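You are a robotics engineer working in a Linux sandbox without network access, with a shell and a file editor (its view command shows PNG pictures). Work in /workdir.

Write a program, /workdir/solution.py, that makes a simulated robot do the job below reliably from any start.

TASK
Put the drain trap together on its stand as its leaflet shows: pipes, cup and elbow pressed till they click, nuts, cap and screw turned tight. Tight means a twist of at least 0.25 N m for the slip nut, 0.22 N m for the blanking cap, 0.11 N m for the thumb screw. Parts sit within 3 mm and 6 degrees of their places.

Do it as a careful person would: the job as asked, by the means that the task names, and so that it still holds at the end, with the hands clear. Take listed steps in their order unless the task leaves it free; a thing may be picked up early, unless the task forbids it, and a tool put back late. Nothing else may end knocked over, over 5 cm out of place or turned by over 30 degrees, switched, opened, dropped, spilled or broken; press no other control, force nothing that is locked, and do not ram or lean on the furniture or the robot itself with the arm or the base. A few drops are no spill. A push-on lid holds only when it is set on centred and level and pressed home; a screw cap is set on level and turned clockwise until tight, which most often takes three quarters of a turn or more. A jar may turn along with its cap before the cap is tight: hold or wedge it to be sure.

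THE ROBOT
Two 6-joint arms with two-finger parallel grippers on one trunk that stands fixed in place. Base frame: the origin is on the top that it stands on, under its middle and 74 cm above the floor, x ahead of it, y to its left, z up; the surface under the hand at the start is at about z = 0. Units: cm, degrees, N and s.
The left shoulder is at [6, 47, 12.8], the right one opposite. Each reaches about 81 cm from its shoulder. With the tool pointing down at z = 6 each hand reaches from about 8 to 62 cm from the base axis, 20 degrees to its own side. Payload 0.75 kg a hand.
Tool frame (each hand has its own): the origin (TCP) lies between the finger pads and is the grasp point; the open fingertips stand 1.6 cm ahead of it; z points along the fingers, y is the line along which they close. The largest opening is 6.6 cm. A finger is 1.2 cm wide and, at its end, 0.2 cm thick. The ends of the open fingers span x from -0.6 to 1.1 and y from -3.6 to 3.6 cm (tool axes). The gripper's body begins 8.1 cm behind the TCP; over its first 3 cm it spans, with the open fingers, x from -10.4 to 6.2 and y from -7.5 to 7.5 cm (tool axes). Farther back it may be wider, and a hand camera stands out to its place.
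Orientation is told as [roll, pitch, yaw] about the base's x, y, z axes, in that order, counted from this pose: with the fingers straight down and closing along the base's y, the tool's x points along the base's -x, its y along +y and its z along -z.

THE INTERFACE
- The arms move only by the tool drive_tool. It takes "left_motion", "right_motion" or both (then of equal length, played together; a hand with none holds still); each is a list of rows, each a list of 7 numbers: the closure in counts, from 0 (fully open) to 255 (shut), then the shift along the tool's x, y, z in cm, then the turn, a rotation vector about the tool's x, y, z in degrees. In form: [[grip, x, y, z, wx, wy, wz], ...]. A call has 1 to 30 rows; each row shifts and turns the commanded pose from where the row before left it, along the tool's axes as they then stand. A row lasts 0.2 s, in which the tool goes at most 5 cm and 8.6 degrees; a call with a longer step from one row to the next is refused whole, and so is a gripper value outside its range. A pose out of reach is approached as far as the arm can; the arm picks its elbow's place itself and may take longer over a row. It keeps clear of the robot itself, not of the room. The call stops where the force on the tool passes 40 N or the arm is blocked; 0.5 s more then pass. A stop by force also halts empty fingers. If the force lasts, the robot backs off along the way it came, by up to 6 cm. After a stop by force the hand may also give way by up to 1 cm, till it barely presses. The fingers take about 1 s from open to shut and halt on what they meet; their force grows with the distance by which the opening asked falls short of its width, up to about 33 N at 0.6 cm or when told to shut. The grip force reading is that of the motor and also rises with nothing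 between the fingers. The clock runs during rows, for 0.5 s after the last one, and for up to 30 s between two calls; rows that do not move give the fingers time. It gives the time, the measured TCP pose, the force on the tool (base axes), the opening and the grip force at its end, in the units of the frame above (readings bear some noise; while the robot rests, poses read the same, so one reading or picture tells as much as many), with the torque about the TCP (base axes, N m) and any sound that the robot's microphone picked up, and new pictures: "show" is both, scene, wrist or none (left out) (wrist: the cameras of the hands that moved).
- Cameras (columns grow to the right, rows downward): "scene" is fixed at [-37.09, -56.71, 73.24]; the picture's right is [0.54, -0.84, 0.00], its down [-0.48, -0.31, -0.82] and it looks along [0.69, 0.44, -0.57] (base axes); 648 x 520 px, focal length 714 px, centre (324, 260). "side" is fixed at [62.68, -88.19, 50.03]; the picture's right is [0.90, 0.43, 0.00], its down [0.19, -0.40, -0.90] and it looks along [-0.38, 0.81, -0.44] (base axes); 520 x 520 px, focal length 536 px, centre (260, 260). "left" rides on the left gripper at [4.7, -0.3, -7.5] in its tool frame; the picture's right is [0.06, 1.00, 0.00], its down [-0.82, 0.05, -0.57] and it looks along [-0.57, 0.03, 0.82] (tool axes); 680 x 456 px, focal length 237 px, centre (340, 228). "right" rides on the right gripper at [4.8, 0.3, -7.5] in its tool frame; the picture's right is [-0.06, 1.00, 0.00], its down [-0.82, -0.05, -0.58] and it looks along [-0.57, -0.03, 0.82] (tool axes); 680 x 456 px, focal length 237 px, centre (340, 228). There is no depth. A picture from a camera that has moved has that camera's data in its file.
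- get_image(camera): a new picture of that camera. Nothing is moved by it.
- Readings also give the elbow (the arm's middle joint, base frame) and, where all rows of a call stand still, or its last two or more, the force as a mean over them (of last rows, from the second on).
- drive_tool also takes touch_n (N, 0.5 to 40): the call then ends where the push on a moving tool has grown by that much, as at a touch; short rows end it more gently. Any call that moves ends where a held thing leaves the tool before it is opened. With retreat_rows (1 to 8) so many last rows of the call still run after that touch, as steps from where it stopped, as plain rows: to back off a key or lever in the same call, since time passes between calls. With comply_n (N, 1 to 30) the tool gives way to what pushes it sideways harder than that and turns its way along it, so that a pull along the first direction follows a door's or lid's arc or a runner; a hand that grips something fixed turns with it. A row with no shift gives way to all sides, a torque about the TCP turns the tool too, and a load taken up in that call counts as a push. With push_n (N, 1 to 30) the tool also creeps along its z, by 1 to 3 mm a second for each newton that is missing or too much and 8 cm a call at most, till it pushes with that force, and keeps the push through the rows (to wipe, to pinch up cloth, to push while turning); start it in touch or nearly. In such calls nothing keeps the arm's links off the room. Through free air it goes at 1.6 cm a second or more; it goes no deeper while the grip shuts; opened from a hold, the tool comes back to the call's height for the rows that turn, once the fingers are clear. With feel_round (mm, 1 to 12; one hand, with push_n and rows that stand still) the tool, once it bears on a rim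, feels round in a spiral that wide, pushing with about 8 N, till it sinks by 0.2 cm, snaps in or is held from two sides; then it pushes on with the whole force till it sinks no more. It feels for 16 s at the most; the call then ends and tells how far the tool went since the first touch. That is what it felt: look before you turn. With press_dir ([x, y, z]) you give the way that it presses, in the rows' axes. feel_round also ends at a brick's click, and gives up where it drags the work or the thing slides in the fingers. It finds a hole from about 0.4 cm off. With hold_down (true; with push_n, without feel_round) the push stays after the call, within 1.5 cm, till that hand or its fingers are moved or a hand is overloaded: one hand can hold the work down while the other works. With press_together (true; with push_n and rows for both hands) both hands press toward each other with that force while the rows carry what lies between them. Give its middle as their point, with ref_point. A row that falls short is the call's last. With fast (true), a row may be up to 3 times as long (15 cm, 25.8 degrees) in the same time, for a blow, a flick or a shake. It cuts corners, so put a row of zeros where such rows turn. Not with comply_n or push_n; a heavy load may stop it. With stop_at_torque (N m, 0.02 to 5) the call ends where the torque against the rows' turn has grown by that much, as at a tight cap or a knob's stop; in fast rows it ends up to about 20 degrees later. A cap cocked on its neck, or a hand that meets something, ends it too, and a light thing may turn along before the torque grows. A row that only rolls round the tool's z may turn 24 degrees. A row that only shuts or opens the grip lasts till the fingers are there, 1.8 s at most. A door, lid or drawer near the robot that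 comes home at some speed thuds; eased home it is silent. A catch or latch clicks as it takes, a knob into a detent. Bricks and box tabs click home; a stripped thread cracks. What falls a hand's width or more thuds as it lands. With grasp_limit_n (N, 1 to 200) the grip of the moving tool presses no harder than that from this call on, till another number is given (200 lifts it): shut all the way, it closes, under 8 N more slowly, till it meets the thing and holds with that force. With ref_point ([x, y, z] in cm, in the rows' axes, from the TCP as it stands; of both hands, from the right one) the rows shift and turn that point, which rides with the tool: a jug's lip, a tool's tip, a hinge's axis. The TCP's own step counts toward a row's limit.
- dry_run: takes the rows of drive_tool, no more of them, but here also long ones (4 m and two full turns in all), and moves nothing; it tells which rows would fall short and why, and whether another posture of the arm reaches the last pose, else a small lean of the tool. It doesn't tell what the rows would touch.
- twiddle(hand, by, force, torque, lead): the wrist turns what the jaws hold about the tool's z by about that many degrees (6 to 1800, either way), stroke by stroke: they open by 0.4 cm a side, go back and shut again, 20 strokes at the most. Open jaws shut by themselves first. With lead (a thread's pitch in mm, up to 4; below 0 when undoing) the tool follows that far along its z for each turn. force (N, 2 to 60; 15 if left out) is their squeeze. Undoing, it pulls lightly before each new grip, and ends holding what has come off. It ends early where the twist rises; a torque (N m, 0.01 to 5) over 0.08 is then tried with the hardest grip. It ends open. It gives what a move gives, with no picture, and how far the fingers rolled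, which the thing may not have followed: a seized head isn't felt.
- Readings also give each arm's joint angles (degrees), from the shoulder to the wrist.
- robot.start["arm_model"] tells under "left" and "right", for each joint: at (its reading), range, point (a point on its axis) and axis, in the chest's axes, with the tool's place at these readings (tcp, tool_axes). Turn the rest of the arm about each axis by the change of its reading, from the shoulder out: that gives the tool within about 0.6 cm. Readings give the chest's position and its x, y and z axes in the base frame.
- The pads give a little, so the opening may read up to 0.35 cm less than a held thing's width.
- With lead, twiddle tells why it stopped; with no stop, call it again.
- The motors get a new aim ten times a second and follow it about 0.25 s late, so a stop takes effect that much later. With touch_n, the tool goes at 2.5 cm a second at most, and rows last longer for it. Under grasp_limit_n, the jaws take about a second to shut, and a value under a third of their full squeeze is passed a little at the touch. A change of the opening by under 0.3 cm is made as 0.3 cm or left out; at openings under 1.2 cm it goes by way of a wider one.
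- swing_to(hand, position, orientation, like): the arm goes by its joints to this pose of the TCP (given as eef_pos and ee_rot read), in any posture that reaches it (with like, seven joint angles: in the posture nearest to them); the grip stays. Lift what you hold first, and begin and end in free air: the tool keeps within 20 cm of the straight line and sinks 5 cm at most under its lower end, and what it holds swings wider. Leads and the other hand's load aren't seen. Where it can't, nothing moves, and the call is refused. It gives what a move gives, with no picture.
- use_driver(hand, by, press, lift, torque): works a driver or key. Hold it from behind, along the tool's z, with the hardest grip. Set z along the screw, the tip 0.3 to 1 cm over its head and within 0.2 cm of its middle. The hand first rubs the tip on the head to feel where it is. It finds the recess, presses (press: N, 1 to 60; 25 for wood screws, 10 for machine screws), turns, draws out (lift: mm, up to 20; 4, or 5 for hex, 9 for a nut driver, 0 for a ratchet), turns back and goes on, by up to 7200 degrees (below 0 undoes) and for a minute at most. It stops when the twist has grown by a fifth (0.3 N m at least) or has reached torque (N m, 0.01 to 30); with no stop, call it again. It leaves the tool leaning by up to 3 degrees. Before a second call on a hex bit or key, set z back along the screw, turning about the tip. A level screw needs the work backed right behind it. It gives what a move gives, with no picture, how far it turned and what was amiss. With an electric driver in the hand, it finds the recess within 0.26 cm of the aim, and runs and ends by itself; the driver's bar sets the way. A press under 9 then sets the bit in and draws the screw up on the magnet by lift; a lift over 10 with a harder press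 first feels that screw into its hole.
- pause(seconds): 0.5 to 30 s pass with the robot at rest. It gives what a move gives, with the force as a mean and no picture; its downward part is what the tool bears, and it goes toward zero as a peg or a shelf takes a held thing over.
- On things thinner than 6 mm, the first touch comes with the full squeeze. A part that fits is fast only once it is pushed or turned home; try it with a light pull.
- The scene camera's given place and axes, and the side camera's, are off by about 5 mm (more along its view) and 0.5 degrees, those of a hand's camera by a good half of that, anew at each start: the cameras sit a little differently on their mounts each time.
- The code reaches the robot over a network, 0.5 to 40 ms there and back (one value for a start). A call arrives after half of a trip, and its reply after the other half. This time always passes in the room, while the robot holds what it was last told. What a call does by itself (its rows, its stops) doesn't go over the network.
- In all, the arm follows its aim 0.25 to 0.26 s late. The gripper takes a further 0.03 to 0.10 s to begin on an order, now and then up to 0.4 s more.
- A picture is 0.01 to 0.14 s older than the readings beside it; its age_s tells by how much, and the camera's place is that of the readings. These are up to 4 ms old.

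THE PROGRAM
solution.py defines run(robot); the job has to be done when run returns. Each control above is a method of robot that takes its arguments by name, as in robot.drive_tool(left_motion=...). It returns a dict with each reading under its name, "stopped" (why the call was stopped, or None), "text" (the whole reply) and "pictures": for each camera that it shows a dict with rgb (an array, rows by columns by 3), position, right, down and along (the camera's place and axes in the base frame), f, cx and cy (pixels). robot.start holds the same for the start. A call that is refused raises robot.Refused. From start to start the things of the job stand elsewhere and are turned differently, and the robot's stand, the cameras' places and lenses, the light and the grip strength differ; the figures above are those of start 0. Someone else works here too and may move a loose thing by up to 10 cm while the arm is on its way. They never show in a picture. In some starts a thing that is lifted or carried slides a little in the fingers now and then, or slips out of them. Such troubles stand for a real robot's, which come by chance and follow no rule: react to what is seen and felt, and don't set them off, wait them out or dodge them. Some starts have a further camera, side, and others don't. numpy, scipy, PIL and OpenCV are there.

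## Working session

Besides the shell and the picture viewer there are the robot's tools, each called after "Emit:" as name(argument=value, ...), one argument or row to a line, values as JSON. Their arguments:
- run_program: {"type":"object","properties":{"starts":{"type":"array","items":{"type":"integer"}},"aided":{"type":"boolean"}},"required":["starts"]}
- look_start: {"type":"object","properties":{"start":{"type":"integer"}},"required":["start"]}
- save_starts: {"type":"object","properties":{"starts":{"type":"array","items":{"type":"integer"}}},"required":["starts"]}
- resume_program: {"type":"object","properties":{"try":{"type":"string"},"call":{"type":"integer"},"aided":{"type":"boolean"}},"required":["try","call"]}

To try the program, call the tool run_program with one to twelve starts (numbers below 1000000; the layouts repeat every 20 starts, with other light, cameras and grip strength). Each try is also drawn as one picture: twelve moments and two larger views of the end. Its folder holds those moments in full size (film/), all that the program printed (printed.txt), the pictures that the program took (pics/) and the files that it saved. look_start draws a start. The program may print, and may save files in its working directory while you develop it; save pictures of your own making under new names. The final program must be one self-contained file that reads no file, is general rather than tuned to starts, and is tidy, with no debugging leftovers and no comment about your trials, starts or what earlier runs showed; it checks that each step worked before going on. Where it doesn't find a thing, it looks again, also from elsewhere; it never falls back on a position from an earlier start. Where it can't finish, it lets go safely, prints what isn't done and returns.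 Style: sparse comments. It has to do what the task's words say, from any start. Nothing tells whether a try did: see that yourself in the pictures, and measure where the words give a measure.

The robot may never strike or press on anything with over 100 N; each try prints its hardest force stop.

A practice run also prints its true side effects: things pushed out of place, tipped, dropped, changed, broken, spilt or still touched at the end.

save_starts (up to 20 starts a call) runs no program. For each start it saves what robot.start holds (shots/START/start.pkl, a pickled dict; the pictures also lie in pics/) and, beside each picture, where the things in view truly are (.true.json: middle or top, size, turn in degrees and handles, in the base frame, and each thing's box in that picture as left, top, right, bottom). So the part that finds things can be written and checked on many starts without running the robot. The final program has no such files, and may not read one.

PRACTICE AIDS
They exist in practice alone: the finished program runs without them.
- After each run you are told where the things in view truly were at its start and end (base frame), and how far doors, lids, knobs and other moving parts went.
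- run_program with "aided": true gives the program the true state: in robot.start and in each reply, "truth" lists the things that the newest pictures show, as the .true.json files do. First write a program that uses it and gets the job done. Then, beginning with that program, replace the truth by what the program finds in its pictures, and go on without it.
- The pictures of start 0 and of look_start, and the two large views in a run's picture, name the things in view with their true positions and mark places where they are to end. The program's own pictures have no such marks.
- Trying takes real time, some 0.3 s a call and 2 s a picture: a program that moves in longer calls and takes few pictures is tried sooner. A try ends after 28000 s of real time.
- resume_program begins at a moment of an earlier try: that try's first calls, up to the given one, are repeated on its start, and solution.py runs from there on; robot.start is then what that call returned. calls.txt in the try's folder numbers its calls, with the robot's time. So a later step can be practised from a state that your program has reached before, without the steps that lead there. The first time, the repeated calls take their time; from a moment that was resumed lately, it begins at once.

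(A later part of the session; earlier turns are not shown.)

```bash
cd /workdir; cat src/c_fit.py src/d_hand.py src/e_kin.py
```

```text
# ---------------------------------------------------------------- pictures and edge fitting

class View:
    """One picture with its camera's pose T; free marks the pixels that no finger covers."""

    def __init__(self, picture, T=None):
        self.rgb = picture["rgb"]
        self.f, self.c = picture["f"], np.array([picture["cx"], picture["cy"]]) - 0.5
        if T is None:
            u, _, vt = np.linalg.svd(np.column_stack([picture[k] for k in ("right", "down", "along")]))
            T = pose(picture["position"], u @ vt)
        self.T = T
        self.free = np.zeros(self.rgb.shape[:2], np.uint8)
        self.free[2:-2, 2:-2] = 1
        self._tensor = self._maps = None

    @property
    def eye(self):
        return self.T[:3, 3]

    def project(self, X):
        P = (np.asarray(X) - self.eye) @ self.T[:3, :3]
        return P[..., :2] / np.maximum(P[..., 2:], 0.3) * self.f + self.c, P[..., 2]

    def rays(self, uv):
        uv = np.asarray(uv, float)
        return np.concatenate([(uv - self.c) / self.f, np.ones(uv.shape[:-1] + (1,))], -1) @ self.T[:3, :3].T

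    def on_level(self, uv, z):
        d = self.rays(uv)
        return self.eye + d * (z - self.eye[2]) / np.minimum(d[..., 2:], -1e-3)

    def look_up(self, image, uv):
        ij = np.clip(np.rint(uv).astype(int), 0, [image.shape[1] - 1, image.shape[0] - 1])
        return image[ij[..., 1], ij[..., 0]]

    def tensor(self):
        if self._tensor is None:
            img = cv2.GaussianBlur(np.sqrt(self.rgb.astype(np.float32) + 40) * 26, (0, 0), 0.6)
            gx, gy = (cv2.Scharr(img, -1, i, 1 - i, scale=1 / 32) for i in (1, 0))
            mean = np.full((1, 3), 1 / 3, np.float32)
            self._tensor = cv2.merge([cv2.transform(a * b, mean) for a, b in ((gx, gx), (gx, gy), (gy, gy))])
        return self._tensor

    def maps(self):
        """Half-size maps of how near an edge of each of eight directions is."""
        if self._maps is None:
            J = self.tensor()
            a, b = J[..., 0] - J[..., 2], 2 * J[..., 1]
            size = np.sqrt(a * a + b * b)
            ridge = size > 0.75 * cv2.dilate(size, np.ones((3, 3), np.uint8))
            strength = (size / (size + 40) * ridge * self.free).astype(np.float32)
            a, b = a / (size + 1e-6), b / (size + 1e-6)
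            maps = []
            for k in range(8):
                m = strength * np.clip(3 * (a * math.cos(k * math.pi / 4) + b * math.sin(k * math.pi / 4)) - 1.8, 0, 1)
                m = cv2.dilate(m, np.ones((3, 3), np.uint8))[::2, ::2]
                maps.append(np.maximum(m, 0.6 * cv2.dilate(m, np.ones((3, 3), np.uint8))))
            self._maps = np.array(maps)
        return self._maps

    def lighten(self):
        self._tensor = self._maps = None

    def edges(self, solids, blockers=(), step=3.0):
        """The visible edge points of placed shapes: places, tangents and weights."""
        found = []
        for shape, T in solids:
            eye = (self.eye - T[:3, 3]) @ T[:3, :3]
            e = shape.edges(eye, step * max(norm(eye - shape.centre), 6) / self.f)
            e[:, :9] = (e[:, :9].reshape(-1, 3) @ T[:3, :3].T).reshape(-1, 9)
            e[:, :3] += T[:3, 3]
            found.append(e)
        e = np.concatenate(found)
        uv, depth = self.project(e[:, :3])
        e = e[(depth > 2) & (self.look_up(self.free, uv) > 0)]
        e = e[cast(list(solids) + list(blockers), self.eye, e[:, :3] + 0.012 * e[:, 6:9] - self.eye) > 0.999]
        return e[:, :3], e[:, 3:6], e[:, 9]

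    def lines(self, X, tangent, centre):
        """Pixels, edge normals, and how the pixels move with a twist about centre."""
        uv, depth = self.project(X)
        R = self.T[:3, :3]
        G = (R.T[None, :2] * self.f - (uv - self.c)[:, :, None] * R[:, 2]) / depth[:, None, None]
        t = np.einsum("nij,nj->ni", G, tangent)
        n = np.c_[-t[:, 1], t[:, 0]] / (np.linalg.norm(t, axis=1)[:, None] + 1e-9)
        return uv, n, np.concatenate([G, np.cross((X - centre)[:, None], G)], 2)

    def peaks(self, uv, n, reach):
        """Offsets and strengths of the four best edges along each normal."""
        d = np.arange(-reach - 1, reach + 2, dtype=np.float32)
        at = (uv[:, None] + d[:, None] * n[:, None]).astype(np.float32)
        J = cv2.remap(self.tensor(), at, None, cv2.INTER_LINEAR, borderMode=cv2.BORDER_REPLICATE)
        nx, ny = n[:, :1], n[:, 1:]
        across = J[..., 0] * nx * nx + 2 * J[..., 1] * nx * ny + J[..., 2] * ny * ny
        g = np.sqrt(np.maximum(across, 0))
        clean = np.maximum(3 * across - 2 * (J[..., 0] + J[..., 2]), 0)[:, 1:-1]
        a, b, c = g[:, :-2], g[:, 1:-1], g[:, 2:]
        strength = ((b >= a) & (b > c)) * clean / (clean + 25) * (0.6 + 0.4 * clean / (clean + 300))
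        strength = strength * cv2.remap(self.free, at, None, cv2.INTER_NEAREST)[:, 1:-1]
        offset = d[1:-1] + np.clip(0.5 * (c - a) / np.maximum(2 * b - a - c, 1e-6), -0.5, 0.5)
        best = np.argsort(-strength, 1)[:, :4]
        return np.take_along_axis(offset, best, 1), np.take_along_axis(strength, best, 1)


class Fit:
    def __init__(self, T, C=None, score=0.0, count=0, cost=0.0):
        self.T, self.C, self.score, self.count, self.cost = T, C, score, count, cost


def refine(views, edges_of, T, C, start=None, reach=6, rounds=3):
    """Moves a model from start till its edges lie on the pictures'; (T, C) is what was known before."""
    centre, info = T[:3, 3].copy(), np.linalg.inv(C)
    now = T if start is None else start
    fit = Fit(now, C)
    for left in range(rounds, 0, -1):
        rows = []
        for view in views:
            X, tangent, w = edges_of(view, now)
            if len(X):
                uv, n, G = view.lines(X, tangent, centre)
                rows.append((np.einsum("ni,nij->nj", n, G), w, *view.peaks(uv, n, 3 + (reach if left > 1 else 0))))
        if not rows:
            return Fit(now, C)
        J, w, offset, strength = (np.concatenate(a) for a in zip(*rows))
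        gone, d = untwist(now @ inv(T), centre), np.zeros(6)
        widest = max(0.5 * reach * (left - 1) / max(rounds - 1, 1), 1.0)
        for sigma in np.geomspace(widest, max(0.5 * widest, 0.7), 5):
            r = offset - (J @ d)[:, None]
            like = strength * np.exp(-0.5 * (r / sigma) ** 2)
            share = like / (0.15 + like.sum(1, keepdims=True)) * (w / (2.0 * sigma ** 2 + 1.0))[:, None]
            H = info + (J * share.sum(1)[:, None]).T @ J
            d = np.linalg.solve(H, J.T @ (share * offset).sum(1) - info @ gone)
        now = twist(d, centre) @ now
        match = (strength * np.exp(-0.5 * (offset - (J @ d)[:, None]) ** 2)).max(1)
        fit = Fit(now, np.linalg.inv(H), float(match @ w / w.sum()), float(w.sum()), float((gone + d) @ info @ (gone + d)))
    return fit


def search(views, edges_of, T, C, tries=1500, keep=3, reach=4):
    """Like refine, for a model that may lie many pixels off: samples the uncertainty first."""
    centre, rng = T[:3, 3], np.random.default_rng(0)
    root, tables = np.linalg.cholesky(C), []
    for view in views:
        X, tangent, w = edges_of(view, T)
        if len(X):
            k = np.linspace(0, len(X) - 1, min(len(X), 220)).astype(int)
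            uv, n, G = view.lines(X[k], tangent[k], centre)
            way = np.rint(np.arctan2(n[:, 1], n[:, 0]) * 8 / math.pi).astype(int) % 8
            tables.append((view.maps(), way, (uv / 2 + 0.5).astype(np.float32), (G @ root / 2).astype(np.float32),
                           w[k] * len(X) / len(k)))
    if not tables:
        return Fit(T, C)
    total = sum(t[4].sum() for t in tables)

    def merit(Z):
        value = 0
        for maps, way, uv, G, w in tables:
            ij = ((G.reshape(-1, 6) @ Z.T.astype(np.float32)).reshape(len(G), 2, -1) + uv[:, :, None]).astype(np.int32)
            value = value + w @ maps[way[:, None], np.clip(ij[:, 1], 0, maps.shape[1] - 1), np.clip(ij[:, 0], 0, maps.shape[2] - 1)]
        return value / total - 0.004 * (Z * Z).sum(1)

    G = np.concatenate([t[3] for t in tables]).reshape(-1, 6)
    value, vectors = np.linalg.eigh(G.T @ G * 2 / len(G))
    pixels = 2 * np.sqrt(np.maximum(value, 1e-9))
    Z = rng.normal(size=(tries, 6)) * np.where(pixels > 2.5, 1.2, 0) @ vectors.T
    Z[0] = 0
    for jitter in (3.0, 2.0, 1.2):
        Z = Z[np.argsort(-merit(Z))[:40]]
        steps = rng.normal(size=(400, 6)) * np.minimum(jitter / pixels, 0.5) @ vectors.T
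        Z = np.r_[Z, np.repeat(Z, 10, 0) + steps]
    chosen = []
    for z in Z[np.argsort(-merit(Z))[:120]]:
        if len(chosen) < keep and all(norm((z - other) @ vectors * pixels) > 3.5 for other in chosen):
            chosen.append(z)
    fits = [refine(views, edges_of, T, C, twist(root @ z, centre) @ T, reach) for z in chosen]
    return max(fits, key=lambda fit: fit.score - 0.003 * fit.cost)


def edges_for(shapes, blockers=(), step=3.0):
    return lambda view, T: view.edges(place(shapes, T), blockers, step)


# ---------------------------------------------------------------- the hand

# Points of one finger in tool axes, with y counted outward from its gripping face.
FINGER_EDGES = np.array([[(0.67, 0, 1.555), (0.0, 0, 1.535)], [(-0.18, 0.017, 1.26), (-2.37, 0.63, -4.77)],
                         [(0.96, -0.03, 1.49), (1.81, 1.84, -2.73)]])
FINGER_HULL = np.array([(0.85, 0, 1.58), (-0.15, 0, 1.55), (-2.7, 0.7, -5.7), (2.25, 2.4, -4.0), (1.95, 0.55, -3.85),
                        (2.55, 0.6, -5.9), (2.5, 7, -4.8), (-2.7, 7, -6.5)])


def finger_points(points, gap, side):
    return (points + [0, gap / 2, 0]) * [1, side, 1]


def finger_edges(view, T):
    X, tangent = [], []
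    for side in (-1, 1):
        for (a, b), n in zip(finger_points(FINGER_EDGES, view.gap, side), (10, 40, 30)):
            X.append(np.linspace(a, b, n))
            tangent.append(np.tile(unit(b - a), (n, 1)))
    X = np.concatenate(X)
    return apply(T, X), np.concatenate(tangent) @ T[:3, :3].T, np.ones(len(X))


def hand_view(picture, mount, tool, gap):
    view = View(picture, mount)
    for side in (-1, 1):
        hull = cv2.convexHull(np.rint(view.project(finger_points(FINGER_HULL, gap, side))[0]).astype(np.int32))
        cv2.fillConvexPoly(view.free, hull, 0)
        cv2.polylines(view.free, [hull], True, 0, 5)
    view.T = tool @ mount
    return view


# Sections of a finger: z, least and most x, least and most y.
SECTIONS = np.array([(1.56, -0.2, 0.85, 0, 0.2), (0.8, -0.45, 1.05, 0.03, 0.55), (0, -0.65, 1.25, 0.1, 0.85), (-1, -1, 1.45, 0.2, 1.3),
                     (-2, -1.4, 1.65, 0.3, 1.75), (-3.2, -1.8, 2.0, 0.4, 2.25), (-4.7, -2.4, 2.55, 0.55, 2.6), (-6.6, -2.4, 2.4, 0.55, 2.6)])
FINGER = np.array([(x, y, s[0]) for s in SECTIONS for x, y in ((s[1], s[3]), (s[2], s[3]), (s[1], s[4]), (s[2], s[4]),
                                                               ((s[1] + s[2]) / 2, s[4]))])
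FINGER_SOLIDS = {side: Hull(FINGER * [1, side, 1]) for side in (-1, 1)}
BODY_SOLIDS = [Box((-2.3, -7.6, -10.6), (2.3, 7.6, -7.6)), Box((-3.6, -2.6, -22), (2.6, 2.6, -10.6)), Box((2.3, -0.8, -9.3), (6.3, 0.8, -7.2)),
               Box((-12.3, -2.3, -15), (-3.6, 2.3, -9.9))]
BODY_BALLS = np.array([(x, y, -9.1, 2.0) for x in (-0.7, 0.7) for y in (-6.2, -4, -2, 0, 2, 4, 6.2)] + [
    (-9.2, 0, -12.4, 3.7), (-4.5, 0, -12.5, 2.4), (5.2, 0, -8.2, 1.3), (3.3, 0, -8.5, 1.1), (-0.7, 0, -12.5, 3.3), (0, 0, -16.5, 3.6),
    (0, 0, -20, 4.2)])


def hand_balls(gap):
    """Centres and radii, with a margin, of balls that cover the hand."""
    margin = 0.08 + 0.06 * (1.56 - FINGER[:, 2])
    return (np.vstack([finger_points(FINGER, gap, -1), finger_points(FINGER, gap, 1), BODY_BALLS[:, :3]]),
            np.r_[margin, margin, BODY_BALLS[:, 3] + 0.5])


def hand_solids(T, gap):
    return place(BODY_SOLIDS, T) + [(solid, T @ pose((0, side * gap / 2, 0))) for side, solid in FINGER_SOLIDS.items()]


# ---------------------------------------------------------------- arm kinematics

UPPER, FORE, WRIST = np.array([5.955, 0, 30.0]), 30.0, 19.98
LIMITS = np.array([(-75, 75), (-100, 68), (20, 138), (-170, 170), (-102, 123), (-171, 171)]) * DEG
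DOWN = np.diag([-1.0, 1.0, -1.0])


def turns(axis, a):
    """Rotation matrices about one coordinate axis for an array of angles."""
    a = np.asarray(a, float)
    R = np.zeros(a.shape + (3, 3))
    i, j = (axis + 1) % 3, (axis + 2) % 3
    R[..., axis, axis] = 1
    R[..., i, i] = R[..., j, j] = np.cos(a)
    R[..., j, i] = np.sin(a)
    R[..., i, j] = -R[..., j, i]
    return R


def chain(shoulder, q):
    """Tool poses, elbows, wrists and joint axes for joint angles q (..., 6)."""
    q = np.asarray(q, float)
    pan = turns(2, q[..., 0])
    fore = pan @ turns(1, q[..., 1] + q[..., 2])
    rolled = fore @ turns(2, q[..., 3])
    R = rolled @ turns(1, q[..., 4]) @ turns(2, q[..., 5])
    elbow = shoulder + pan @ turns(1, q[..., 1]) @ UPPER
    wrist = elbow + FORE * fore[..., 2]
    T = np.zeros(q.shape[:-1] + (4, 4))
    T[..., :3, :3], T[..., :3, 3], T[..., 3, 3] = R, wrist + WRIST * R[..., 2], 1
    axes = np.stack([pan[..., 2], pan[..., 1], pan[..., 1], fore[..., 2], rolled[..., 1], R[..., 2]], -2)
    return T, elbow, wrist, axes


def jacobian(shoulder, q):
    T, elbow, wrist, axes = chain(shoulder, q)
    levers = T[:3, 3] - np.array([shoulder, shoulder, elbow, wrist, wrist, wrist])
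    return np.c_[np.cross(axes, levers), axes].T


def solve(shoulder, T, flip=False):
    """Joint angles for tool poses T (..., 4, 4); beyond reach the elbow comes out under its limit."""
    w = T[..., :3, 3] - WRIST * T[..., :3, 2] - shoulder
    r, upper, lean = np.hypot(w[..., 0], w[..., 1]), norm(UPPER), math.atan2(UPPER[0], UPPER[2])
    bend = np.arccos(np.clip((r * r + w[..., 2] ** 2 - upper ** 2 - FORE ** 2) / (2 * upper * FORE), -1, 1))
    q0 = np.arctan2(w[..., 1], w[..., 0])
    q1 = np.arctan2(r, w[..., 2]) - np.arctan2(FORE * np.sin(bend), upper + FORE * np.cos(bend)) - lean
    R = np.swapaxes(turns(2, q0) @ turns(1, q1 + bend + lean), -1, -2) @ T[..., :3, :3]
    s = -1 if flip else 1
    return np.stack([q0, q1, bend + lean, np.arctan2(s * R[..., 1, 2], s * R[..., 0, 2]),
                     s * np.arccos(np.clip(R[..., 2, 2], -1, 1)), np.arctan2(s * R[..., 2, 1], -s * R[..., 2, 0])], -1)
```

```bash
cd /workdir; cat src/f_parts.py src/g_arm.py
```

```text
# ---------------------------------------------------------------- the stand and the parts

BOARD_TOP = 0.9
INLET, OUTLET, BRANCH = np.array([0, 1.07, 10.95]), np.array([0, -7.46, 10.95]), np.array([0, 8.59, 9.48])
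BOARD = Box((-8, -34, 0), (18, 34, BOARD_TOP), 1, 0.3)
PLATE = Box((-5, -12, BOARD_TOP), (5, 12, 1.88), 1, 0.5)
SOCKET = [(0, -3.6, 0), (2.08, -3.6, 0), (2.08, -2.0, 0), (2.17, -2.0, 0.3), (2.17, -0.14), (2.06, 0, 0.4), (1.8, 0, 0.4),
          (1.64, -0.15), (1.64, -2.0, 0.4), (0, -2.0)]
SPOUT = [(0, -2.8, 0), (1.28, -2.8, 0), (1.28, -1.3, 0), (1.37, -1.25, 0), (1.37, -0.3, 0.3), (1.26, 0), (0.66, 0, 0.5),
         (0.66, 0.12, 0), (0.55, 0.23, 0.5), (0, 0.23)]
BEND = [(0, (INLET[1] + OUTLET[1]) / 2 + 4.265 * math.cos(a), 8.3 - 4.265 * math.sin(a)) for a in np.linspace(0, math.pi, 5)]
PIPEWORK = ([rod(a, b, 2.0) for a, b in zip(BEND, BEND[1:])] + [rod((0, 1, 5.6), (0, 9.4, 5.0), 1.2), rod((0, 8.6, 5), (0, 8.6, 7), 1.2),
            Box((-1.2, 7.2, 1.9), (1.2, 9.2, 4.2)), Box((-2.3, -4.6, 1.9), (2.3, -1.8, 3.6))])
MOUTHS = [Lathe(SOCKET, pose(INLET)), Lathe(SOCKET, pose(OUTLET)), Lathe(SPOUT, pose(BRANCH))]
HOLDER = Lathe([(0, 0.9, 0), (0.98, 0.9, 0.3), (0.98, 2.2, 0.5), (0, 2.2)], pose((13.55, 0.05, 0)))
PEGS = [shape for y, r, bar in ((28, 1.45, 2.2), (-28, 1.45, 2.2), (20, 1.72, 3.0), (-20, 0.5, 1.45))
        for shape in (rod((-3.5, y, 0.9), (-3.5, y, 2.1), r), Box((-4.1, y - bar, 0.9), (-2.9, y + bar, 1.8)))]
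LEAFLETS = Box((0, -64, -3), (12, 64, 29.8), at=pose((25.1, 0, 0), turns(1, math.atan(0.5))))
BASKET = Box((-10.2, -71, 0), (21.4, -44, 8.5))
TABLE, WALL = Box((-60, -120, -9), (60, 120, 0)), Box((-60, 64, 0), (60, 90, 120))
LANDMARKS = place([BOARD, PLATE, HOLDER] + MOUTHS, np.eye(4))
SCREENS = place(PIPEWORK, np.eye(4))
ROOM = place(PEGS + [TABLE, WALL, LEAFLETS, BASKET, Box((-5, -66, 8), (16, -49, 12))], np.eye(4))


UNSEEN = place([Box((-9, -46, 0), (27, 46, 6.5)), Box((-4, -12, 0), (4, 12, 13))], np.eye(4))


def ground(P):
    """The height of what bears a loose part, under points P."""
    x, y = P[..., 0], P[..., 1]
    z = np.where((np.abs(x - 5) < 13) & (np.abs(y) < 34), BOARD_TOP, 0)
    return np.maximum(np.where((np.abs(x) < 5) & (np.abs(y) < 12), 1.88, z), (x - 25.1) * 2)


class Part:
    """A part of the trap, with its frame at its middle and z up as it is fitted. Heights given here count from its foot.

    A hold is (height, width, depth of that spot in the fingers). The part is brought to its seat from the height
    lift above it, and let go at the height start."""

    def __init__(self, name, colour, kind, outline, holds, seat, lift, start=0.0, torque=0.0, squeeze=200):
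        self.name, self.colour, self.kind, self.lift, self.start = name, colour, kind, lift, start
        self.torque, self.squeeze = torque, squeeze
        self.half = max(p[1] for p in outline) / 2
        self.radius = max(p[0] for p in outline)
        self.size = math.hypot(self.radius, self.half)
        self.shapes = [Lathe(outline, pose((0, 0, -self.half)))]
        self.skin = self.shapes[0].skin(0.9)
        self.seat = pose(np.add(seat, (0, 0, self.half)))
        self.spins = np.arange(24) * 15 * DEG
        self.holds = [(pose((0, 0, height - self.half)), width, depth) for height, width, depth in holds]
        self.tilts, self.lean, self.sink = np.r_[-7, 7, np.arange(-165, 181, 15)] * DEG, 50 * DEG, 0.0
        self.T = self.in_hand = None
        self.done = False

    def solids(self, T=None):
        return place(self.shapes, self.T if T is None else T)


def ring(inner, outer, thick):
    return [(inner, 0, 0.3), (outer, 0, 0.5), (outer, thick), (inner, thick)]


def pipe(length):
    return [(1.12, 0), (1.47, 0, 0.5), (1.6, 0.15, 0.5), (1.6, length - 1.2), (1.34, length - 1.2, 0.5), (1.34, length), (1.12, length)]


def make_seal(mouth, length):
    """A seal is too soft to be held across; it is pinched by its wall."""
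    seal = Part("pipe seal", "blue", "ring", ring(1.66, 2.05, 0.6), [], mouth, length - 1.2, length - 1.85)
    seal.holds = [(pose((0, y, 0.25)), 0.38, 1.56) for y in (-1.85, 1.85)]
    seal.tilts, seal.sink = np.array([-21, -14, -7, 0, 7, 14, 21]) * DEG, 0.45
    return seal


def make_gasket():
    gasket = Part("waste gasket", "black", "ring", ring(1.93, 2.86, 0.4), [], INLET + 9 * EZ, 1.5, 0.1, squeeze=12)
    gasket.holds = [(pose((0, y, 0.35)), 0.8, 1.56) for y in (-2.4, 2.4)]
    gasket.tilts, gasket.sink = np.arange(-21, 22, 7) * DEG, 0.55
    return gasket


def make_elbow():
    outline = [(0, 1.2), (1.4, 1.2, 0), (1.4, 0), (1.76, 0), (1.76, 3.9, 0.5), (1.05, 4.6, 0.7), (0, 4.6)]
    elbow = Part("outlet elbow", "grey", "push", outline, [(3.0, 3.52, 0.6)], OUTLET + 3 * EZ, 2.2)
    spout = pose((0, 0, 2.9 - elbow.half), align(EZ, EX))
    elbow.shapes.append(Lathe([(0, 1, 0), (1.5, 1, 0), (1.5, 3.22), (1.25, 3.22), (1.25, 1.9, 0), (0, 1.9)], spout))
    elbow.skin = np.vstack([shape.skin(0.9) for shape in elbow.shapes])
    elbow.holds = [(F @ pose(R=turns(2, a * DEG)), width, 0.6) for a in range(0, 360, 30) for F, width, step in (
        (elbow.holds[0][0], 3.52, 180), (pose((0, 0, 0.7 - elbow.half)), 3.52, 30), (spout @ pose((0, 0, 2.7)), 3.0, 30)) if a % step == 0]
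    elbow.seat[:3, :3], elbow.spins = turns(2, -math.pi / 2), np.zeros(1)
    return elbow


def make_parts():
    nut = [(2.23, 0), (2.6, 0), (2.6, 1.97), (1.64, 1.97), (1.64, 1.7, 0.3), (2.23, 1.7, 0)]
    cap = [(0, 1.4), (1.42, 1.4, 0), (1.42, 0), (1.78, 0), (1.78, 1.75, 0.7), (1.65, 1.88, 0.5), (0, 1.88)]
    cup = [(0.33, 1.3, 0), (1.38, 1.3, 0), (1.38, 0), (1.8, 0), (1.8, 2.06, 0.3), (2.67, 2.06), (2.67, 4.0), (1.88, 4.0, 0.3), (1.88, 4.24, 0.5),
           (1.72, 4.24), (1.72, 2.7, 0.5), (0.33, 2.7)]
    flange = [(0.36, 0, 0.3), (1.62, 0), (1.62, 1.3, 0.3), (2.9, 1.3, 0.5), (2.9, 1.5), (2.8, 1.6, 0.5), (1.5, 1.6), (1.42, 1.5, 0.3), (1.42, 0.3, 0.3),
              (0.36, 0.3)]
    dome = [(0, 3.3), (1.1, 3.3, 0), (1.1, 0), (1.43, 0), (1.43, 3.63, 0.5), (1.27, 3.8, 0.7), (0, 3.8)]
    screw = [(0, 0), (0.28, 0), (0.28, 1.05, 0.3), (0.56, 1.05), (0.56, 2.6, 0.3), (0.87, 2.6), (0.87, 4.1), (0, 4.1)]
    stacks = ((INLET, 8.2), (OUTLET, 6.2))
    parts = [Part("branch washer", "red", "ring", ring(0.73, 1.27, 0.4), [(0.2, 2.54, 1.1)], BRANCH, 1.5, squeeze=5),
             Part("long pipe", "white", "push", pipe(8.2), [(z, 3.2, 0.6) for z in (6.0, 4.6, 3.0, 1.4)], INLET - 2 * EZ, 3.0),
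             Part("short pipe", "grey", "push", pipe(6.2), [(z, 3.2, 0.6) for z in (4.0, 2.7, 1.2)], OUTLET - 2 * EZ, 3.0),
             Part("blanking cap", "black", "thread", cap, [(1.05, 3.5, 0.8)], BRANCH - EZ, 2.6, 0.95, 0.22),
             *[make_seal(mouth, length) for mouth, length in stacks],
             *[Part("slip nut", "white", "thread", nut, [(1.1, 5.1, 0.8)], mouth - 1.1 * EZ, length + 0.1, length - 4.5, 0.25) for mouth, length in stacks],
             Part("waste cup", "white", "push", cup, [(3.1, 5.34, 0.7), (1.0, 3.6, 0.7)], INLET + 5 * EZ, 2.2),
             make_elbow(),
             make_gasket(),
             Part("waste flange", "metal", "lay", flange, [(1.45, 5.7, 1.1), (0.5, 3.24, 0.9)], INLET + 8.1 * EZ, 2.5),
             Part("thumb screw", "brass", "thread", screw, [(3.4, 1.74, 0.9), (3.4, 1.74, 1.2), (1.8, 1.12, 1.25)], INLET + 7.35 * EZ, 2.1, 0.6, 0.11),
             Part("strainer dome", "metal", "lay", dome, [(2.8, 2.86, 0.7), (1.2, 2.86, 0.7)], INLET + 8.4 * EZ, 4.0)]
    for k, y in ((0, -20), (4, 28), (5, -28), (10, 20)):
        parts[k].T = pose((-3.5, y, 1.8 + parts[k].half))
    return parts


# ---------------------------------------------------------------- one arm

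FRICTION = np.array([0.12, 0.92, 0.36, 0.2, 0.28, 0.2]) * DEG
SAG = np.array([0, -0.22, 0.03, 0, 0, 0]) * DEG
WANDER = np.r_[np.ones(3) * 0.05, np.ones(3) * 0.12 * DEG]
OPEN = 6.6


def read_pose(reply, hand):
    roll, pitch, yaw = np.array(reply[hand + "_ee_rot"]) * DEG
    return pose(reply[hand + "_eef_pos"], turns(2, yaw) @ turns(1, pitch) @ turns(0, roll) @ DOWN)


def counts(gap):
    return float(np.clip(255 * (1 - gap / OPEN), 0, 255))


class Arm:
    """Drives one arm in the stand's frame, and learns from its camera how its readings are off."""

    def __init__(self, robot, name, sounds):
        self.robot, self.name, self.side = robot, name, 1 if name == "left" else -1
        start = robot.start
        self.shoulder = np.round(np.add(start["chest position"], start["arm_model"][name]["point"][1]), 1)
        self.take(start)
        self.reset_aim()
        self.grip, self.held, self.sounds = counts(self.gap), None, sounds
        self.given_mount = inv(self.read) @ View(start["pictures"][name]).T
        self.mount, self.mount_spread = self.given_mount, spread(0.25, 0.25)
        # joint zeros, the shoulder's place, and a lasting and a passing error of the tool
        self.state = np.r_[np.zeros(6), self.shoulder, np.zeros(12)]
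        self.doubt = np.diag(np.r_[np.array([1.2, 1, 1, 2.5, 2.5, 2.5]) * DEG, 1.4, 1.4, 0.3, 0.1, 0.1, 0.1, np.ones(3) * 0.3 * DEG, WANDER] ** 2)
        self.seen_at = self.read

    def take(self, reply):
        self.read = read_pose(reply, self.name)
        self.q = solve(self.shoulder, self.read)
        self.gap, self.angles = reply[self.name + "_finger_gap"], list(reply[self.name + "_joint angles"])
        self.force = np.array(reply.get(self.name + "_mean force", reply[self.name + "_wrist_force"]))

    @property
    def joints(self):
        return self.q + self.state[:6]

    @property
    def tool(self):
        return self.forward(self.joints)

    def tip(self):
        d = self.state[9:15] + self.state[15:]
        return pose(d[:3], rot(d[3:]))

    def forward(self, joints):
        return chain(self.state[6:9], joints)[0] @ self.tip()

    def inverse(self, T):
        return solve(self.state[6:9], T @ inv(self.tip()))

    def room(self, joints):
        """How far the joints are from their limits; below zero they are out of reach."""
        q = joints - self.state[:6]
        return np.minimum(q - LIMITS[:, 0], LIMITS[:, 1] - q).min(-1)

    def within_reach(self, T):
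        wrist = apply(T, (0, 0, -WRIST)) - self.state[6:9]
        return shifted(T, wrist * (min(1, 60.1 / norm(wrist)) - 1))

    def leaned(self, T, point=(0, 0, 1)):
        """The pose T, leaning about a point of the tool as far as it takes to be within reach."""
        centre = apply(T, point)
        axis = unit(cross(apply(T, (0, 0, -WRIST)) - centre, self.state[6:9] - centre))
        for lean in np.arange(0, 30, 0.5) * DEG:
            L = twist(np.r_[0, 0, 0, axis * lean], centre) @ T
            if norm(apply(L, (0, 0, -WRIST)) - self.state[6:9]) < 60.1:
                break
        return L

    def learn_mount(self, picture):
        view = View(picture, self.mount)
        view.gap = self.gap
        fit = search([view], finger_edges, np.eye(4), self.mount_spread)
        if fit.score > 0.45:
            self.mount, self.mount_spread = inv(fit.T) @ self.mount, fit.C + spread(0.02, 0.03)

    def look(self, landmarks, blockers, picture=None):
        """A picture whose camera pose is fitted to the landmarks; view.sure is the quality of that fit."""
        picture = picture or self.robot.get_image(camera=self.name)["pictures"][self.name]
        self.read = View(picture).T @ inv(self.given_mount)
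        self.q = solve(self.shoulder, self.read)
        way, turn = apart(self.read, self.seen_at)
        self.seen_at, keep = self.read, math.exp(-way / 10 - turn / 0.5)
        fade = np.r_[np.ones(15), np.ones(6) * keep]
        fade_in = np.r_[np.ones(6) * 0.03 * DEG, np.zeros(9), WANDER] ** 2 * (1.1 - keep * keep)
        self.state, self.doubt = self.state * fade, self.doubt * np.outer(fade, fade) + np.diag(fade_in)
        tool = self.tool
        view, centre = hand_view(picture, self.mount, tool, self.gap), pose(tool[:3, 3])
        axes = np.kron(np.eye(2), tool[:3, :3])
        F = np.hstack([jacobian(self.state[6:9], self.joints), np.eye(6)[:, :3], axes, axes])
        C = F @ self.doubt @ F.T
        rough = np.trace(C[3:, 3:]) > (1.2 * DEG) ** 2

        def edges_of(_, T):
            return view.edges(place_all(landmarks, T @ inv(centre)), place_all(blockers, T @ inv(centre)) + near, 4.0)

        near = place(self.held.shapes, tool @ self.held.in_hand) if self.held else []
        fit = search([view], edges_of, centre, C + spread(0.05, 0.2), 8000 if rough else 600, 6 if rough else 2)
        view.sure = fit.score if fit.count > 40 else 0.0
        if view.sure > (0.42 if rough else 0.3):
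            before = np.linalg.inv(C + spread(0.05, 0.2))
            d = untwist(inv(fit.T @ inv(centre)), tool[:3, 3])
            gained = np.linalg.inv(fit.C) - before
            mix = self.doubt @ F.T @ np.linalg.inv(np.eye(6) + gained @ C)
            self.state = self.state + mix @ np.linalg.solve(fit.C, d)
            self.doubt = self.doubt - mix @ gained @ F @ self.doubt
            for _ in range(2):
                rest = untwist(twist(F @ mix @ np.linalg.solve(fit.C, d), tool[:3, 3]) @ tool @ inv(self.tool), tool[:3, 3])
                self.state = self.state + self.doubt @ F.T @ np.linalg.solve(F @ self.doubt @ F.T, rest)
            view.T = self.tool @ self.mount
        return view

    def loosen(self):
        """Allows for the stand's having been pushed or turned a little."""
        B = np.zeros((len(self.state), 3))
        B[6, 0] = B[7, 1] = 0.12
        B[[0, 6, 7], 2] = np.array([1, -self.state[7], self.state[6]]) * 0.3 * DEG
        self.doubt = self.doubt + B @ B.T

    def send(self, rows, **options):
        reply = self.robot.drive_tool(**{self.name + "_motion": [[float(v) for v in row] for row in rows]}, **options)
        self.take(reply)
        self.sounds += re.findall(r"snap|pop|thud|crack", " ".join(re.findall(r"heard: (.*)", reply["text"])))
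        if reply["stopped"] or "push_n" in options or "comply_n" in options:
            self.reset_aim()
        return reply

    def reset_aim(self):
        self.aim, self.slack, self.adrift = self.q.copy(), SAG.copy(), True

    def fix_aim(self):
        """After a stop the commanded pose is known only roughly; a swing to it makes it exact again."""
        if self.adrift:
            T = chain(self.shoulder, self.aim)[0]
            R = T[:3, :3] @ DOWN
            angles = math.atan2(R[2, 1], R[2, 2]), -math.asin(R[2, 0]), math.atan2(R[1, 0], R[0, 0])
            try:
                reply = self.robot.swing_to(hand=self.name, position=T[:3, 3].tolist(), orientation=[a / DEG for a in angles], like=self.angles)
            except self.robot.Refused:
                return
            self.take(reply)
            self.slack, self.adrift = SAG.copy(), bool(reply["stopped"])

    def rows(self, aims):
        rows = []
        poses = chain(self.shoulder, np.vstack([self.aim, aims]))[0]
        for A, B in zip(poses, poses[1:]):
            step = inv(A) @ B
            d = np.r_[step[:3, 3], rotvec(step[:3, :3]) / DEG]
            n = int(max(norm(d[:3]) / 4.9, norm(d[3:]) / 8.5)) + 1
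            rows += [[self.grip, *(rot(-i / n * d[3:] * DEG) @ d[:3] / n), *(d[3:] / n)] for i in range(n)]
        self.aim = aims[-1]
        return rows

    def follow(self, path, rest=0, touching=False, **options):
        """Drives through joint angles, a row each, leading every joint by its friction."""
        path = np.asarray(path) - self.state[:6]
        lead, aims, was = self.aim - self.q - self.slack, [], self.q
        for step, q in zip(np.diff(path, axis=0, prepend=[was]), path):
            lead = np.clip(lead + step * FRICTION / (0.06 * DEG), -FRICTION, FRICTION)
            aims.append(q + self.slack + lead)
        rows = self.rows(np.array(aims)) + [[self.grip] + [0] * 6] * rest
        for i in range(0, len(rows), 30):
            reply = self.send(rows[i:i + 30], **options)
            if reply["stopped"]:
                return reply
        if touching:
            return reply
        lag = self.aim - self.q - self.slack
        moved = ((self.q - was) * lead > 0) & (np.abs(self.q - was) > 0.15 * DEG) & (np.abs(lead) > 0.9 * FRICTION)
        amiss = lag - np.where(moved, lead, np.clip(lag, -FRICTION, FRICTION))
        self.slack = self.slack + np.clip(np.where(np.abs(amiss) > FRICTION, 0.8, 0.45) * amiss, -1.5 * DEG, 1.5 * DEG)
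        return reply

    def line(self, T, step=1.5):
        """Joint angles along the straight way to T, eased in and out."""
        now = self.tool
        way, turn = apart(now, T)
        n = int(max(way / step, turn / (5 * DEG))) + 2
        d = untwist(T @ inv(now), now[:3, 3])
        return self.inverse(np.array([twist(d * s, now[:3, 3]) @ now for s in eased(n)]))

    def glide(self, T, step=1.5, **options):
        path = self.line(T, step)
        if self.room(path).min() < -4 * DEG:
            raise Trouble("out of reach")
        return self.follow(path, **options)

    def settle(self, T, within=0.1, point=(0, 0, 0), scale=(1, 1, 1), tries=4):
        """Glides till a point of the tool is near its place."""
        for _ in range(tries):
            off = norm((apply(T, point) - apply(self.tool, point)) * scale)
            if off < within and apart(T, self.tool)[1] < 1.2 * DEG:
                break
            self.glide(T, rest=1)
        return norm((apply(T, point) - apply(self.tool, point)) * scale)

    def roll(self, degrees, step, **options):
        count = math.ceil(abs(degrees) / step)
        for n in [25] * (count // 25) + [count % 25]:
            self.aim = self.aim + [0, 0, 0, 0, 0, degrees * DEG * n / count]
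            reply = self.send([[self.grip, 0, 0, 0, 0, 0, degrees / count]] * n + [[self.grip] + [0] * 6] * 2, **options)
            if reply["stopped"]:
                break
        return reply

    def relax(self):
        self.send(self.rows((self.q + self.slack)[None]))

    def fingers(self, gap, limit=200):
        self.grip = counts(gap)
        return self.send([[self.grip] + [0] * 6] * 2, grasp_limit_n=limit)


def eased(n):
    s = np.arange(1, n + 1) / n
    return s - 0.7 * np.sin(2 * math.pi * s) / (2 * math.pi)
```

```bash
cd /workdir; cat src/h_cell.py src/i_find.py
```

```text
# ---------------------------------------------------------------- both arms in the room

LINK = [Lathe([(0, -4), (r, -3), (r, n + 3), (0, n + 4)]) for r, n in ((3.8, 30.6), (3.6, 30.0))]


class Cell:
    """The arms, the parts and what is known of their places."""

    def __init__(self, robot):
        self.robot, self.parts = robot, make_parts()
        self.sounds, self.views, self.landmarks = [], [], LANDMARKS
        self.arms = [Arm(robot, hand, self.sounds) for hand in HANDS]
        self.rng = np.random.default_rng(1)
        self.fixed = LANDMARKS + SCREENS + ROOM

    def other(self, arm):
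        return self.arms[arm is self.arms[0]]

    def find_stand(self):
        pegged = [solid for part in self.parts if part.T is not None for solid in part.solids()]
        pictures = self.robot.start["pictures"]
        for attempt in range(4):
            views = [View(pictures[name]) for name in (("scene",), ("scene", "side"), HANDS, ("scene",))[attempt] if name in pictures]
            wide = 1 + attempt // 2
            fit = max((search(views, lambda view, T: view.edges(place_all(LANDMARKS + pegged, T), (), 6.0),
                              pose((31 + x, y, 0), turns(2, yaw * DEG)), spread((2.5, 2.5, 0.4), (0.4, 0.4, 2)), 2500, 1)
                       for x in range(-9 * wide, 9 * wide + 1, 6) for y in range(-12 * wide, 12 * wide + 1, 6)
                       for yaw in ((0,) if attempt < 3 else (-12, -6, 6, 12))), key=lambda fit: fit.score)
            if fit.score > 0.45:
                break
            pictures = {name: self.robot.get_image(camera=name)["pictures"][name] for name in pictures}
        else:
            raise Trouble("the trap's stand is not in view")
        yaw = math.atan2(fit.T[1, 0], fit.T[0, 0])
        base = inv(pose(fit.T[:3, 3] * [1, 1, 0], turns(2, yaw)))
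        feet = [rod(arm.shoulder * [1, 1, 0], arm.shoulder * [1, 1, 0.2], 11) for arm in self.arms]
        self.fixed = self.fixed + place([rod((0, 0, 0), (0, 0, 12), 7), rod((0, 0, 6), (-22, 0, 60), 4)] + feet, base)
        for arm in self.arms:
            arm.state[0], arm.state[6:9] = -yaw, apply(base, arm.shoulder)
            arm.learn_mount(pictures[arm.name])
            self.look(arm, pictures[arm.name])

    def arm_solids(self, arm, joints=None):
        joints = arm.joints if joints is None else joints
        _, elbow, wrist, _ = chain(arm.state[6:9], joints)
        tool = arm.forward(joints)
        links = [(link, pose(a, align(EZ, b - a))) for link, a, b in zip(LINK, (arm.state[6:9], elbow), (elbow, wrist))]
        return links + hand_solids(tool, arm.gap) + (arm.held.solids(tool @ arm.held.in_hand) if arm.held else [])

    def part_solids(self, but=()):
        held = [arm.held for arm in self.arms]
        return [solid for part in self.parts if part.T is not None and part not in but and part not in held for solid in part.solids()]

    def obstacles(self, arm=None, but=()):
        return self.fixed + self.part_solids(but) + (self.arm_solids(self.other(arm)) if arm else [])

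    def free(self, arm, joints, solids, gap=None, loaded=True):
        """The clearance of the arm, and of what it holds, for each set of joint angles."""
        centres, radii = hand_balls(max(arm.gap, OPEN * (1 - arm.grip / 255)) if gap is None else gap)
        if arm.held and loaded:
            skin = apply(arm.held.in_hand, arm.held.skin)
            centres, radii = np.vstack([centres, skin]), np.r_[radii, np.full(len(skin), 0.1)]
        T, elbow, wrist, _ = chain(arm.state[6:9], joints)
        s = np.linspace(0.17, 1, 6)[:, None]
        links = np.concatenate([wrist[:, None] + s * (elbow - wrist)[:, None], elbow[:, None] + s[:3] * (arm.state[6:9] - elbow)[:, None]], 1)
        return clearance(solids, np.concatenate([spread_over(T @ arm.tip(), centres), links], 1), np.r_[radii, np.full(9, 5.0)])

    def look(self, arm, picture=None):
        known = [part for part in self.parts if part.done]
        others = self.arm_solids(self.other(arm))
        view = arm.look(self.landmarks + [solid for part in known for solid in part.solids()], SCREENS + self.part_solids(known) + others, picture)
        view.hidden_by = others
        return view

    def route(self, arm, goal, solids, margin=1.5):
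        """Joint angles to go by, so that the arm gets to the goal clear of everything."""
        start = arm.joints
        ends = [(arm.forward(j), min(margin, float(self.free(arm, j[None], solids)[0]) - 0.15)) for j in (start, goal)]

        def passable(a, b):
            joints = np.linspace(a, b, int(np.abs((b - a) * [55, 55, 50, 25, 25, 12]).sum() / 2.0) + 3)
            T = arm.forward(joints)
            need = margin
            for end, least in ends:
                way = np.linalg.norm(T[:, :3, 3] - end[:3, 3], axis=1) + 5 * np.linalg.norm(T[:, :3, :3] - end[:3, :3], axis=(1, 2))
                need = np.minimum(need, least + 0.2 * np.maximum(way - 1, 0))
            return all((self.free(arm, joints[k], solids) >= need[k]).all() for k in (slice(2, None, 5), slice(None)) if len(joints[k]))

        if passable(start, goal):
            return [goal]
        before, after = [(start, [])], [(goal, [goal])]
        for k in range(70):
            for tree, rival in ((before, after), (after, before)):
                if k < 5:
                    node, way = tree[0] if k < 2 else tree[-1]
                    via = arm.inverse(arm.within_reach(shifted(arm.forward(tree[0][0]), (4, 9, 15, 22, 30)[k] * EZ)))
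                else:
                    node, way = tree[self.rng.integers(len(tree))]
                    via = node + self.rng.uniform(0, 0.7, 6) * (rival[-1][0] - node) + self.rng.normal(size=6) * [0.15, 0.15, 0.2, 0.3, 0.3, 0.4]
                if arm.room(via) < 0 or via[4] < 0.2 or not passable(node, via):
                    continue
                way = way + [via] if tree is before else [via] + way
                tree.append((via, way))
                for far, rest in sorted(rival, key=lambda entry: norm(entry[0] - via))[:6]:
                    if passable(via, far):
                        path = [start] + (way + rest if tree is before else rest + way)
                        for i in range(len(path) - 2, 0, -1):
                            if passable(path[i - 1], path[i + 1]):
                                del path[i]
                        return path[1:]
        raise Trouble("no free way for the %s arm" % arm.name)

    def travel(self, arm, T, but=(), more=()):
        arm.fix_aim()
        goal = arm.inverse(T)
        if arm.room(goal) < -3 * DEG:
            raise Trouble("out of reach")
        path, was = [], arm.joints
        for via in self.route(arm, goal, self.obstacles(arm, but) + list(more)):
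            poses = arm.forward(np.linspace(was, via, 9))
            way, turn = np.sum([apart(A, B) for A, B in zip(poses, poses[1:])], 0)
            path += list(was + eased(int(max(way / 2.8, turn / (5.5 * DEG))) + 2)[:, None] * (via - was))
            was = via
        reply = arm.follow(path, rest=1)
        if reply["stopped"]:
            raise Trouble("the %s arm was stopped on its way: %s" % (arm.name, reply["stopped"]))

    def sight(self, point, distance, ahead=(12, 42), unlike=(), more=(), arms=None):
        """A picture of a point from about that distance, by the empty hand that gets the best view of it."""
        count, best = 900, (np.inf,)
        solids, screens = self.obstacles() + list(more), LANDMARKS + SCREENS + self.part_solids([p for p in self.parts if not p.done])
        for arm in arms or [arm for arm in self.arms if not arm.held]:
            a, b, tilt, forward = (self.rng.uniform(*span, count) * DEG for span in ((-180, 180), (-180, 180), (0, 40), ahead))
            tools = np.tile(np.eye(4), (count, 1, 1))
            tools[:, :3, :3] = R = turns(2, a) @ turns(1, tilt) @ turns(2, b) @ DOWN
            rays = R[:, :, 2] * np.cos(forward)[:, None] - R[:, :, 0] * np.sin(forward)[:, None]
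            far = distance * (1 + self.rng.uniform(0, 1, count) ** 2)
            tools[:, :3, 3] = point - far[:, None] * rays - R @ arm.mount[:3, 3]
            joints = arm.inverse(tools)
            room = np.minimum(arm.room(joints), joints[:, 4] - 0.3)
            cost = (3 * np.log(far / distance) + 3 * (np.arccos(-rays[:, 2]) - 0.5) ** 2 + np.exp(-np.maximum(room, 0) / (8 * DEG))
                    + 0.35 * np.linalg.norm((joints - arm.joints) * [2, 2, 2, 1, 1, 0.6], axis=1))
            for view in unlike:
                cost += np.exp((rays @ unit(point - view.eye) - 1) / 0.1)
            cost[(room < 2 * DEG) | (tools[:, 2, 3] < 6)] = np.inf
            spots = point + np.array([(0, 0, 0), (2, 2, 0), (2, -2, 0), (-2, 2, 0), (-2, -2, 0)]) * distance / 15
            for k in np.argsort(cost):
                if cost[k] < best[0] and self.free(arm, joints[k:k + 1], solids, OPEN)[0] > 1.7:
                    eye = point - far[k] * rays[k]
                    value = cost[k] + 0.7 * (cast(screens, eye, spots - eye) < 0.8).sum()
                    if value < best[0]:
                        best = value, arm, tools[k]
        if len(best) == 1:
            raise Trouble("no hand gets a view")
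        _, arm, T = best
        if not self.other(arm).held:
            self.park(self.other(arm), more)
        arm.grip = 0
        self.travel(arm, T, more=more)
        return self.look(arm)

    def park(self, arm, more=()):
        T = pose(arm.state[6:9] + [25, -arm.side * 9, 13], turns(2, -arm.side * 0.5) @ DOWN)
        if apart(arm.tool, T)[0] > 3:
            self.travel(arm, T, more=more)


# ---------------------------------------------------------------- finding loose parts

GRID = np.stack(np.meshgrid(np.arange(-26, 27, 0.4), np.arange(-56, 58, 0.4), indexing="ij"), -1)
BRIGHTNESS = {"white": (-0.25, 9), "grey": (-0.9, 0.25), "black": (-9, -0.55)}


def tints(view, uv):
    """Warmth, greenness and brightness at pixels, against those of the wooden board."""
    r, g, b = np.moveaxis(np.log(view.look_up(view.rgb, uv) + 6.0), -1, 0)
    return (r - b) / view.wood[0], g - (r + b) / 2 - view.wood[1], (r + g + b) / 3 - view.wood[2]


def likeness(view, uv, colour):
    warm, green, _ = tints(view, uv)
    if colour == "brass":
        return np.clip((warm - 1.25) / 0.4, 0, 1) * np.clip(green / 0.08, 0, 1)
    if colour == "red":
        return np.clip(-green / 0.1 - 2, 0, 1)
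    if colour == "blue":
        return np.clip(-2 * warm - 0.6, 0, 1)
    return np.clip((0.75 - warm) / 0.3, 0, 1) * np.clip(2 * warm + 2, 0, 1)


def shows(view, P, solids):
    """Which of the points the picture shows, past the fingers and these solids."""
    uv, depth = view.project(P)
    seen = (view.look_up(view.free, uv) > 0) & (depth > 3)
    seen[seen] = cast(solids + view.hidden_by, view.eye, P[seen] - view.eye) > 1
    return seen


def best_views(views, point, solids):
    """The pictures that show a place whole, the nearest first."""
    P = point + np.array([(3 * math.cos(a), 3 * math.sin(a), 0.5) for a in range(6)] + [(0, 0, 0.5), (0, 0, 2.5)])
    ranked = [(norm(view.eye - point) * (1 + 2.5 * (1 - shows(view, P, solids).mean())), k) for k, view in enumerate(views) if shows(view, P[6:7], solids)[0]]
    return [views[k] for _, k in sorted(ranked)]


def spots(views, colour, solids, on_wood=True):
    """Places (strength, point) where the pictures agree on something of that colour."""
    found = []
    for height, least in ((0.3, 0.08), (1.0, 0.08)) if colour in ("red", "blue", "brass") else ((0.4, 0.2), (1.5, 0.2), (3.7, 0.17)):
        P = np.dstack([GRID, ground(GRID) + height]).reshape(-1, 3)
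        votes, weights = np.zeros(len(P)), np.full(len(P), 0.15)
        for view in views:
            far = np.linalg.norm(P - view.eye, axis=1)
            k = np.flatnonzero(far < 60)
            k = k[shows(view, P[k], solids)]
            if on_wood:
                k = k[(P[k, 0] > -12) & np.isinf(cast([s for s in solids if s[0] not in (BOARD, TABLE, LEAFLETS)], view.eye, P[k] - view.eye))]
                k = k[view.on_level(view.project(P[k])[0], 0)[:, 0] < 26]
            weights[k] += (20 / np.maximum(far[k], 20)) ** 2
            votes[k] += (20 / np.maximum(far[k], 20)) ** 2 * likeness(view, view.project(P[k])[0], colour)
        share = ((votes / weights) ** 2).reshape(GRID.shape[:2])
        blobs = cv2.GaussianBlur(share, (0, 0), 4.2 if height < 3 else 3)
        peaks = (blobs == cv2.dilate(blobs, np.ones((9, 9)))) & (blobs > least * (1 if height < 3 else 1.3))
        found += list(zip(blobs[peaks], P[peaks.ravel()]))
    kept = []
    for strength, P in sorted(found, key=lambda spot: -spot[0]):
        if all(norm((P - other)[:2]) > 1.5 for _, other in kept):
            kept.append((strength, P))
    return kept


def postures(part):
    """The ways in which a part may be turned where it lies."""
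    tilts = {"long pipe": (0, 78, 90, 102, 180), "short pipe": (0, 75, 90, 105, 180), "thumb screw": (72, 90, 108, 180),
             "waste cup": (0, 16, 32, 52, 70, 88, 106, 124, 164, 180), "outlet elbow": (74, 90, 106),
             "strainer dome": (0, 16, 74, 90, 106, 180)}.get(part.name, (0, 15, 30) if part.half < 0.4 else (0, 16, 32, 48, 90, 164, 180))
    rolls = [(tilt, roll) for tilt in tilts for roll in ((-90, 90) if len(part.spins) == 1 else (0,))]
    if len(part.spins) == 1:
        rolls += [(90, roll) for roll in (-110, -70, 70, 110, 180)] + [(0.1, 0), (50, 0)]
    found = []
    for tilt, roll in rolls:
        count = 24 if len(part.spins) == 1 else max(1, round(24 * math.sin(tilt * DEG)))
        found += list(turns(2, np.arange(count) * 2 * math.pi / count) @ turns(1, tilt * DEG) @ turns(2, roll * DEG))
    return found


def resting(part, R, xy):
    """The height of a part's middle when it rests, turned by R, at each place xy."""
    skin = part.skin @ R.T
    skin = skin[skin[:, 2] < skin[:, 2].min() + 2.2]
    return (ground(np.asarray(xy)[..., None, :] + skin[:, :2]) - skin[:, 2]).max(-1)


def upright_spin(part, T):
    """The same pose, spun about the part's axis so that its y is level."""
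    if len(part.spins) == 1 or abs(T[2, 2]) > 0.9995:
        return T
    return T @ pose(R=turns(2, math.atan2(T[2, 1], T[2, 0])))


def outline_cost(part, T, view, blockers):
    """How badly the colours in and round a part's outline agree with it."""
    (u, v), depth = view.project(T[:3, 3])
    steps = np.arange(-1, 1.001, 0.25 / (part.size + 0.8)) * (part.size + 0.8) * view.f * norm(T[:3, 3] - view.eye) / depth ** 2
    uv = np.stack(np.meshgrid(u + steps, v + steps), -1)
    rays = view.rays(uv).reshape(-1, 3)
    near = cast(part.solids(T), view.eye, rays)
    inside = np.isfinite(near).reshape(uv.shape[:2]).astype(np.uint8)
    clear = (view.look_up(view.free, uv) > 0) & (cast(blockers, view.eye, rays) > np.minimum(near, depth + 4)).reshape(inside.shape)
    rim = (cv2.dilate(inside, np.ones((7, 7))) > cv2.dilate(inside, np.ones((3, 3)))) & clear
    inside = (inside > 0) & clear
    if inside.sum() < 8 or rim.sum() < 8:
        return 0.5, 0, 0, 0
    low, high = BRIGHTNESS.get(part.colour, (-9, 9))
    bright = float(np.median(tints(view, uv[inside])[2]))
    filled, spilt = (likeness(view, uv[mask], part.colour).mean() for mask in (inside, rim))
    need = 0.3 if part.colour == "metal" else 0.7
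    return 0.6 * max(need - filled, 0) + 0.3 * spilt + 0.4 * max(low - bright, bright - high, 0), filled, spilt, bright


def locate(part, view, xy, blockers):
    """The best pose of a part that lies near xy."""
    grid = np.stack(np.meshgrid(*[np.arange(-6, 7) * 0.28] * 2), -1).reshape(-1, 2) + xy
    ranked, maps = [], view.maps()
    for R in postures(part):
        places = np.c_[grid, resting(part, R, grid)]
        T = pose(places[len(places) // 2], R)
        X, tangent, w = view.edges(part.solids(T), (), 5.0)
        if len(X):
            uv, n, G = view.lines(X, tangent, T[:3, 3])
            way = np.rint(np.arctan2(n[:, 1], n[:, 0]) * 8 / math.pi).astype(int) % 8
            ij = ((uv[:, :, None] + G[:, :, :3] @ (places - T[:3, 3]).T) / 2 + 0.5).astype(int)
            value = w @ maps[way[:, None], np.clip(ij[:, 1], 0, maps.shape[1] - 1), np.clip(ij[:, 0], 0, maps.shape[2] - 1)] / (w.sum() + 10)
            ranked.append((value.max(), pose(places[np.argmax(value)], R)))
    ranked.sort(key=lambda entry: -entry[0])
    fits = [refine([view], edges_for(part.shapes, blockers), T, spread((0.3, 0.3, 0.2), 7), reach=4) for _, T in ranked[:10]]
    for fit in fits:
        fit.info = outline_cost(part, fit.T, view, blockers)
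        fit.merit = fit.score * fit.count / (fit.count + 8) - fit.info[0]
    return max(fits, key=lambda fit: fit.merit, default=None)
```

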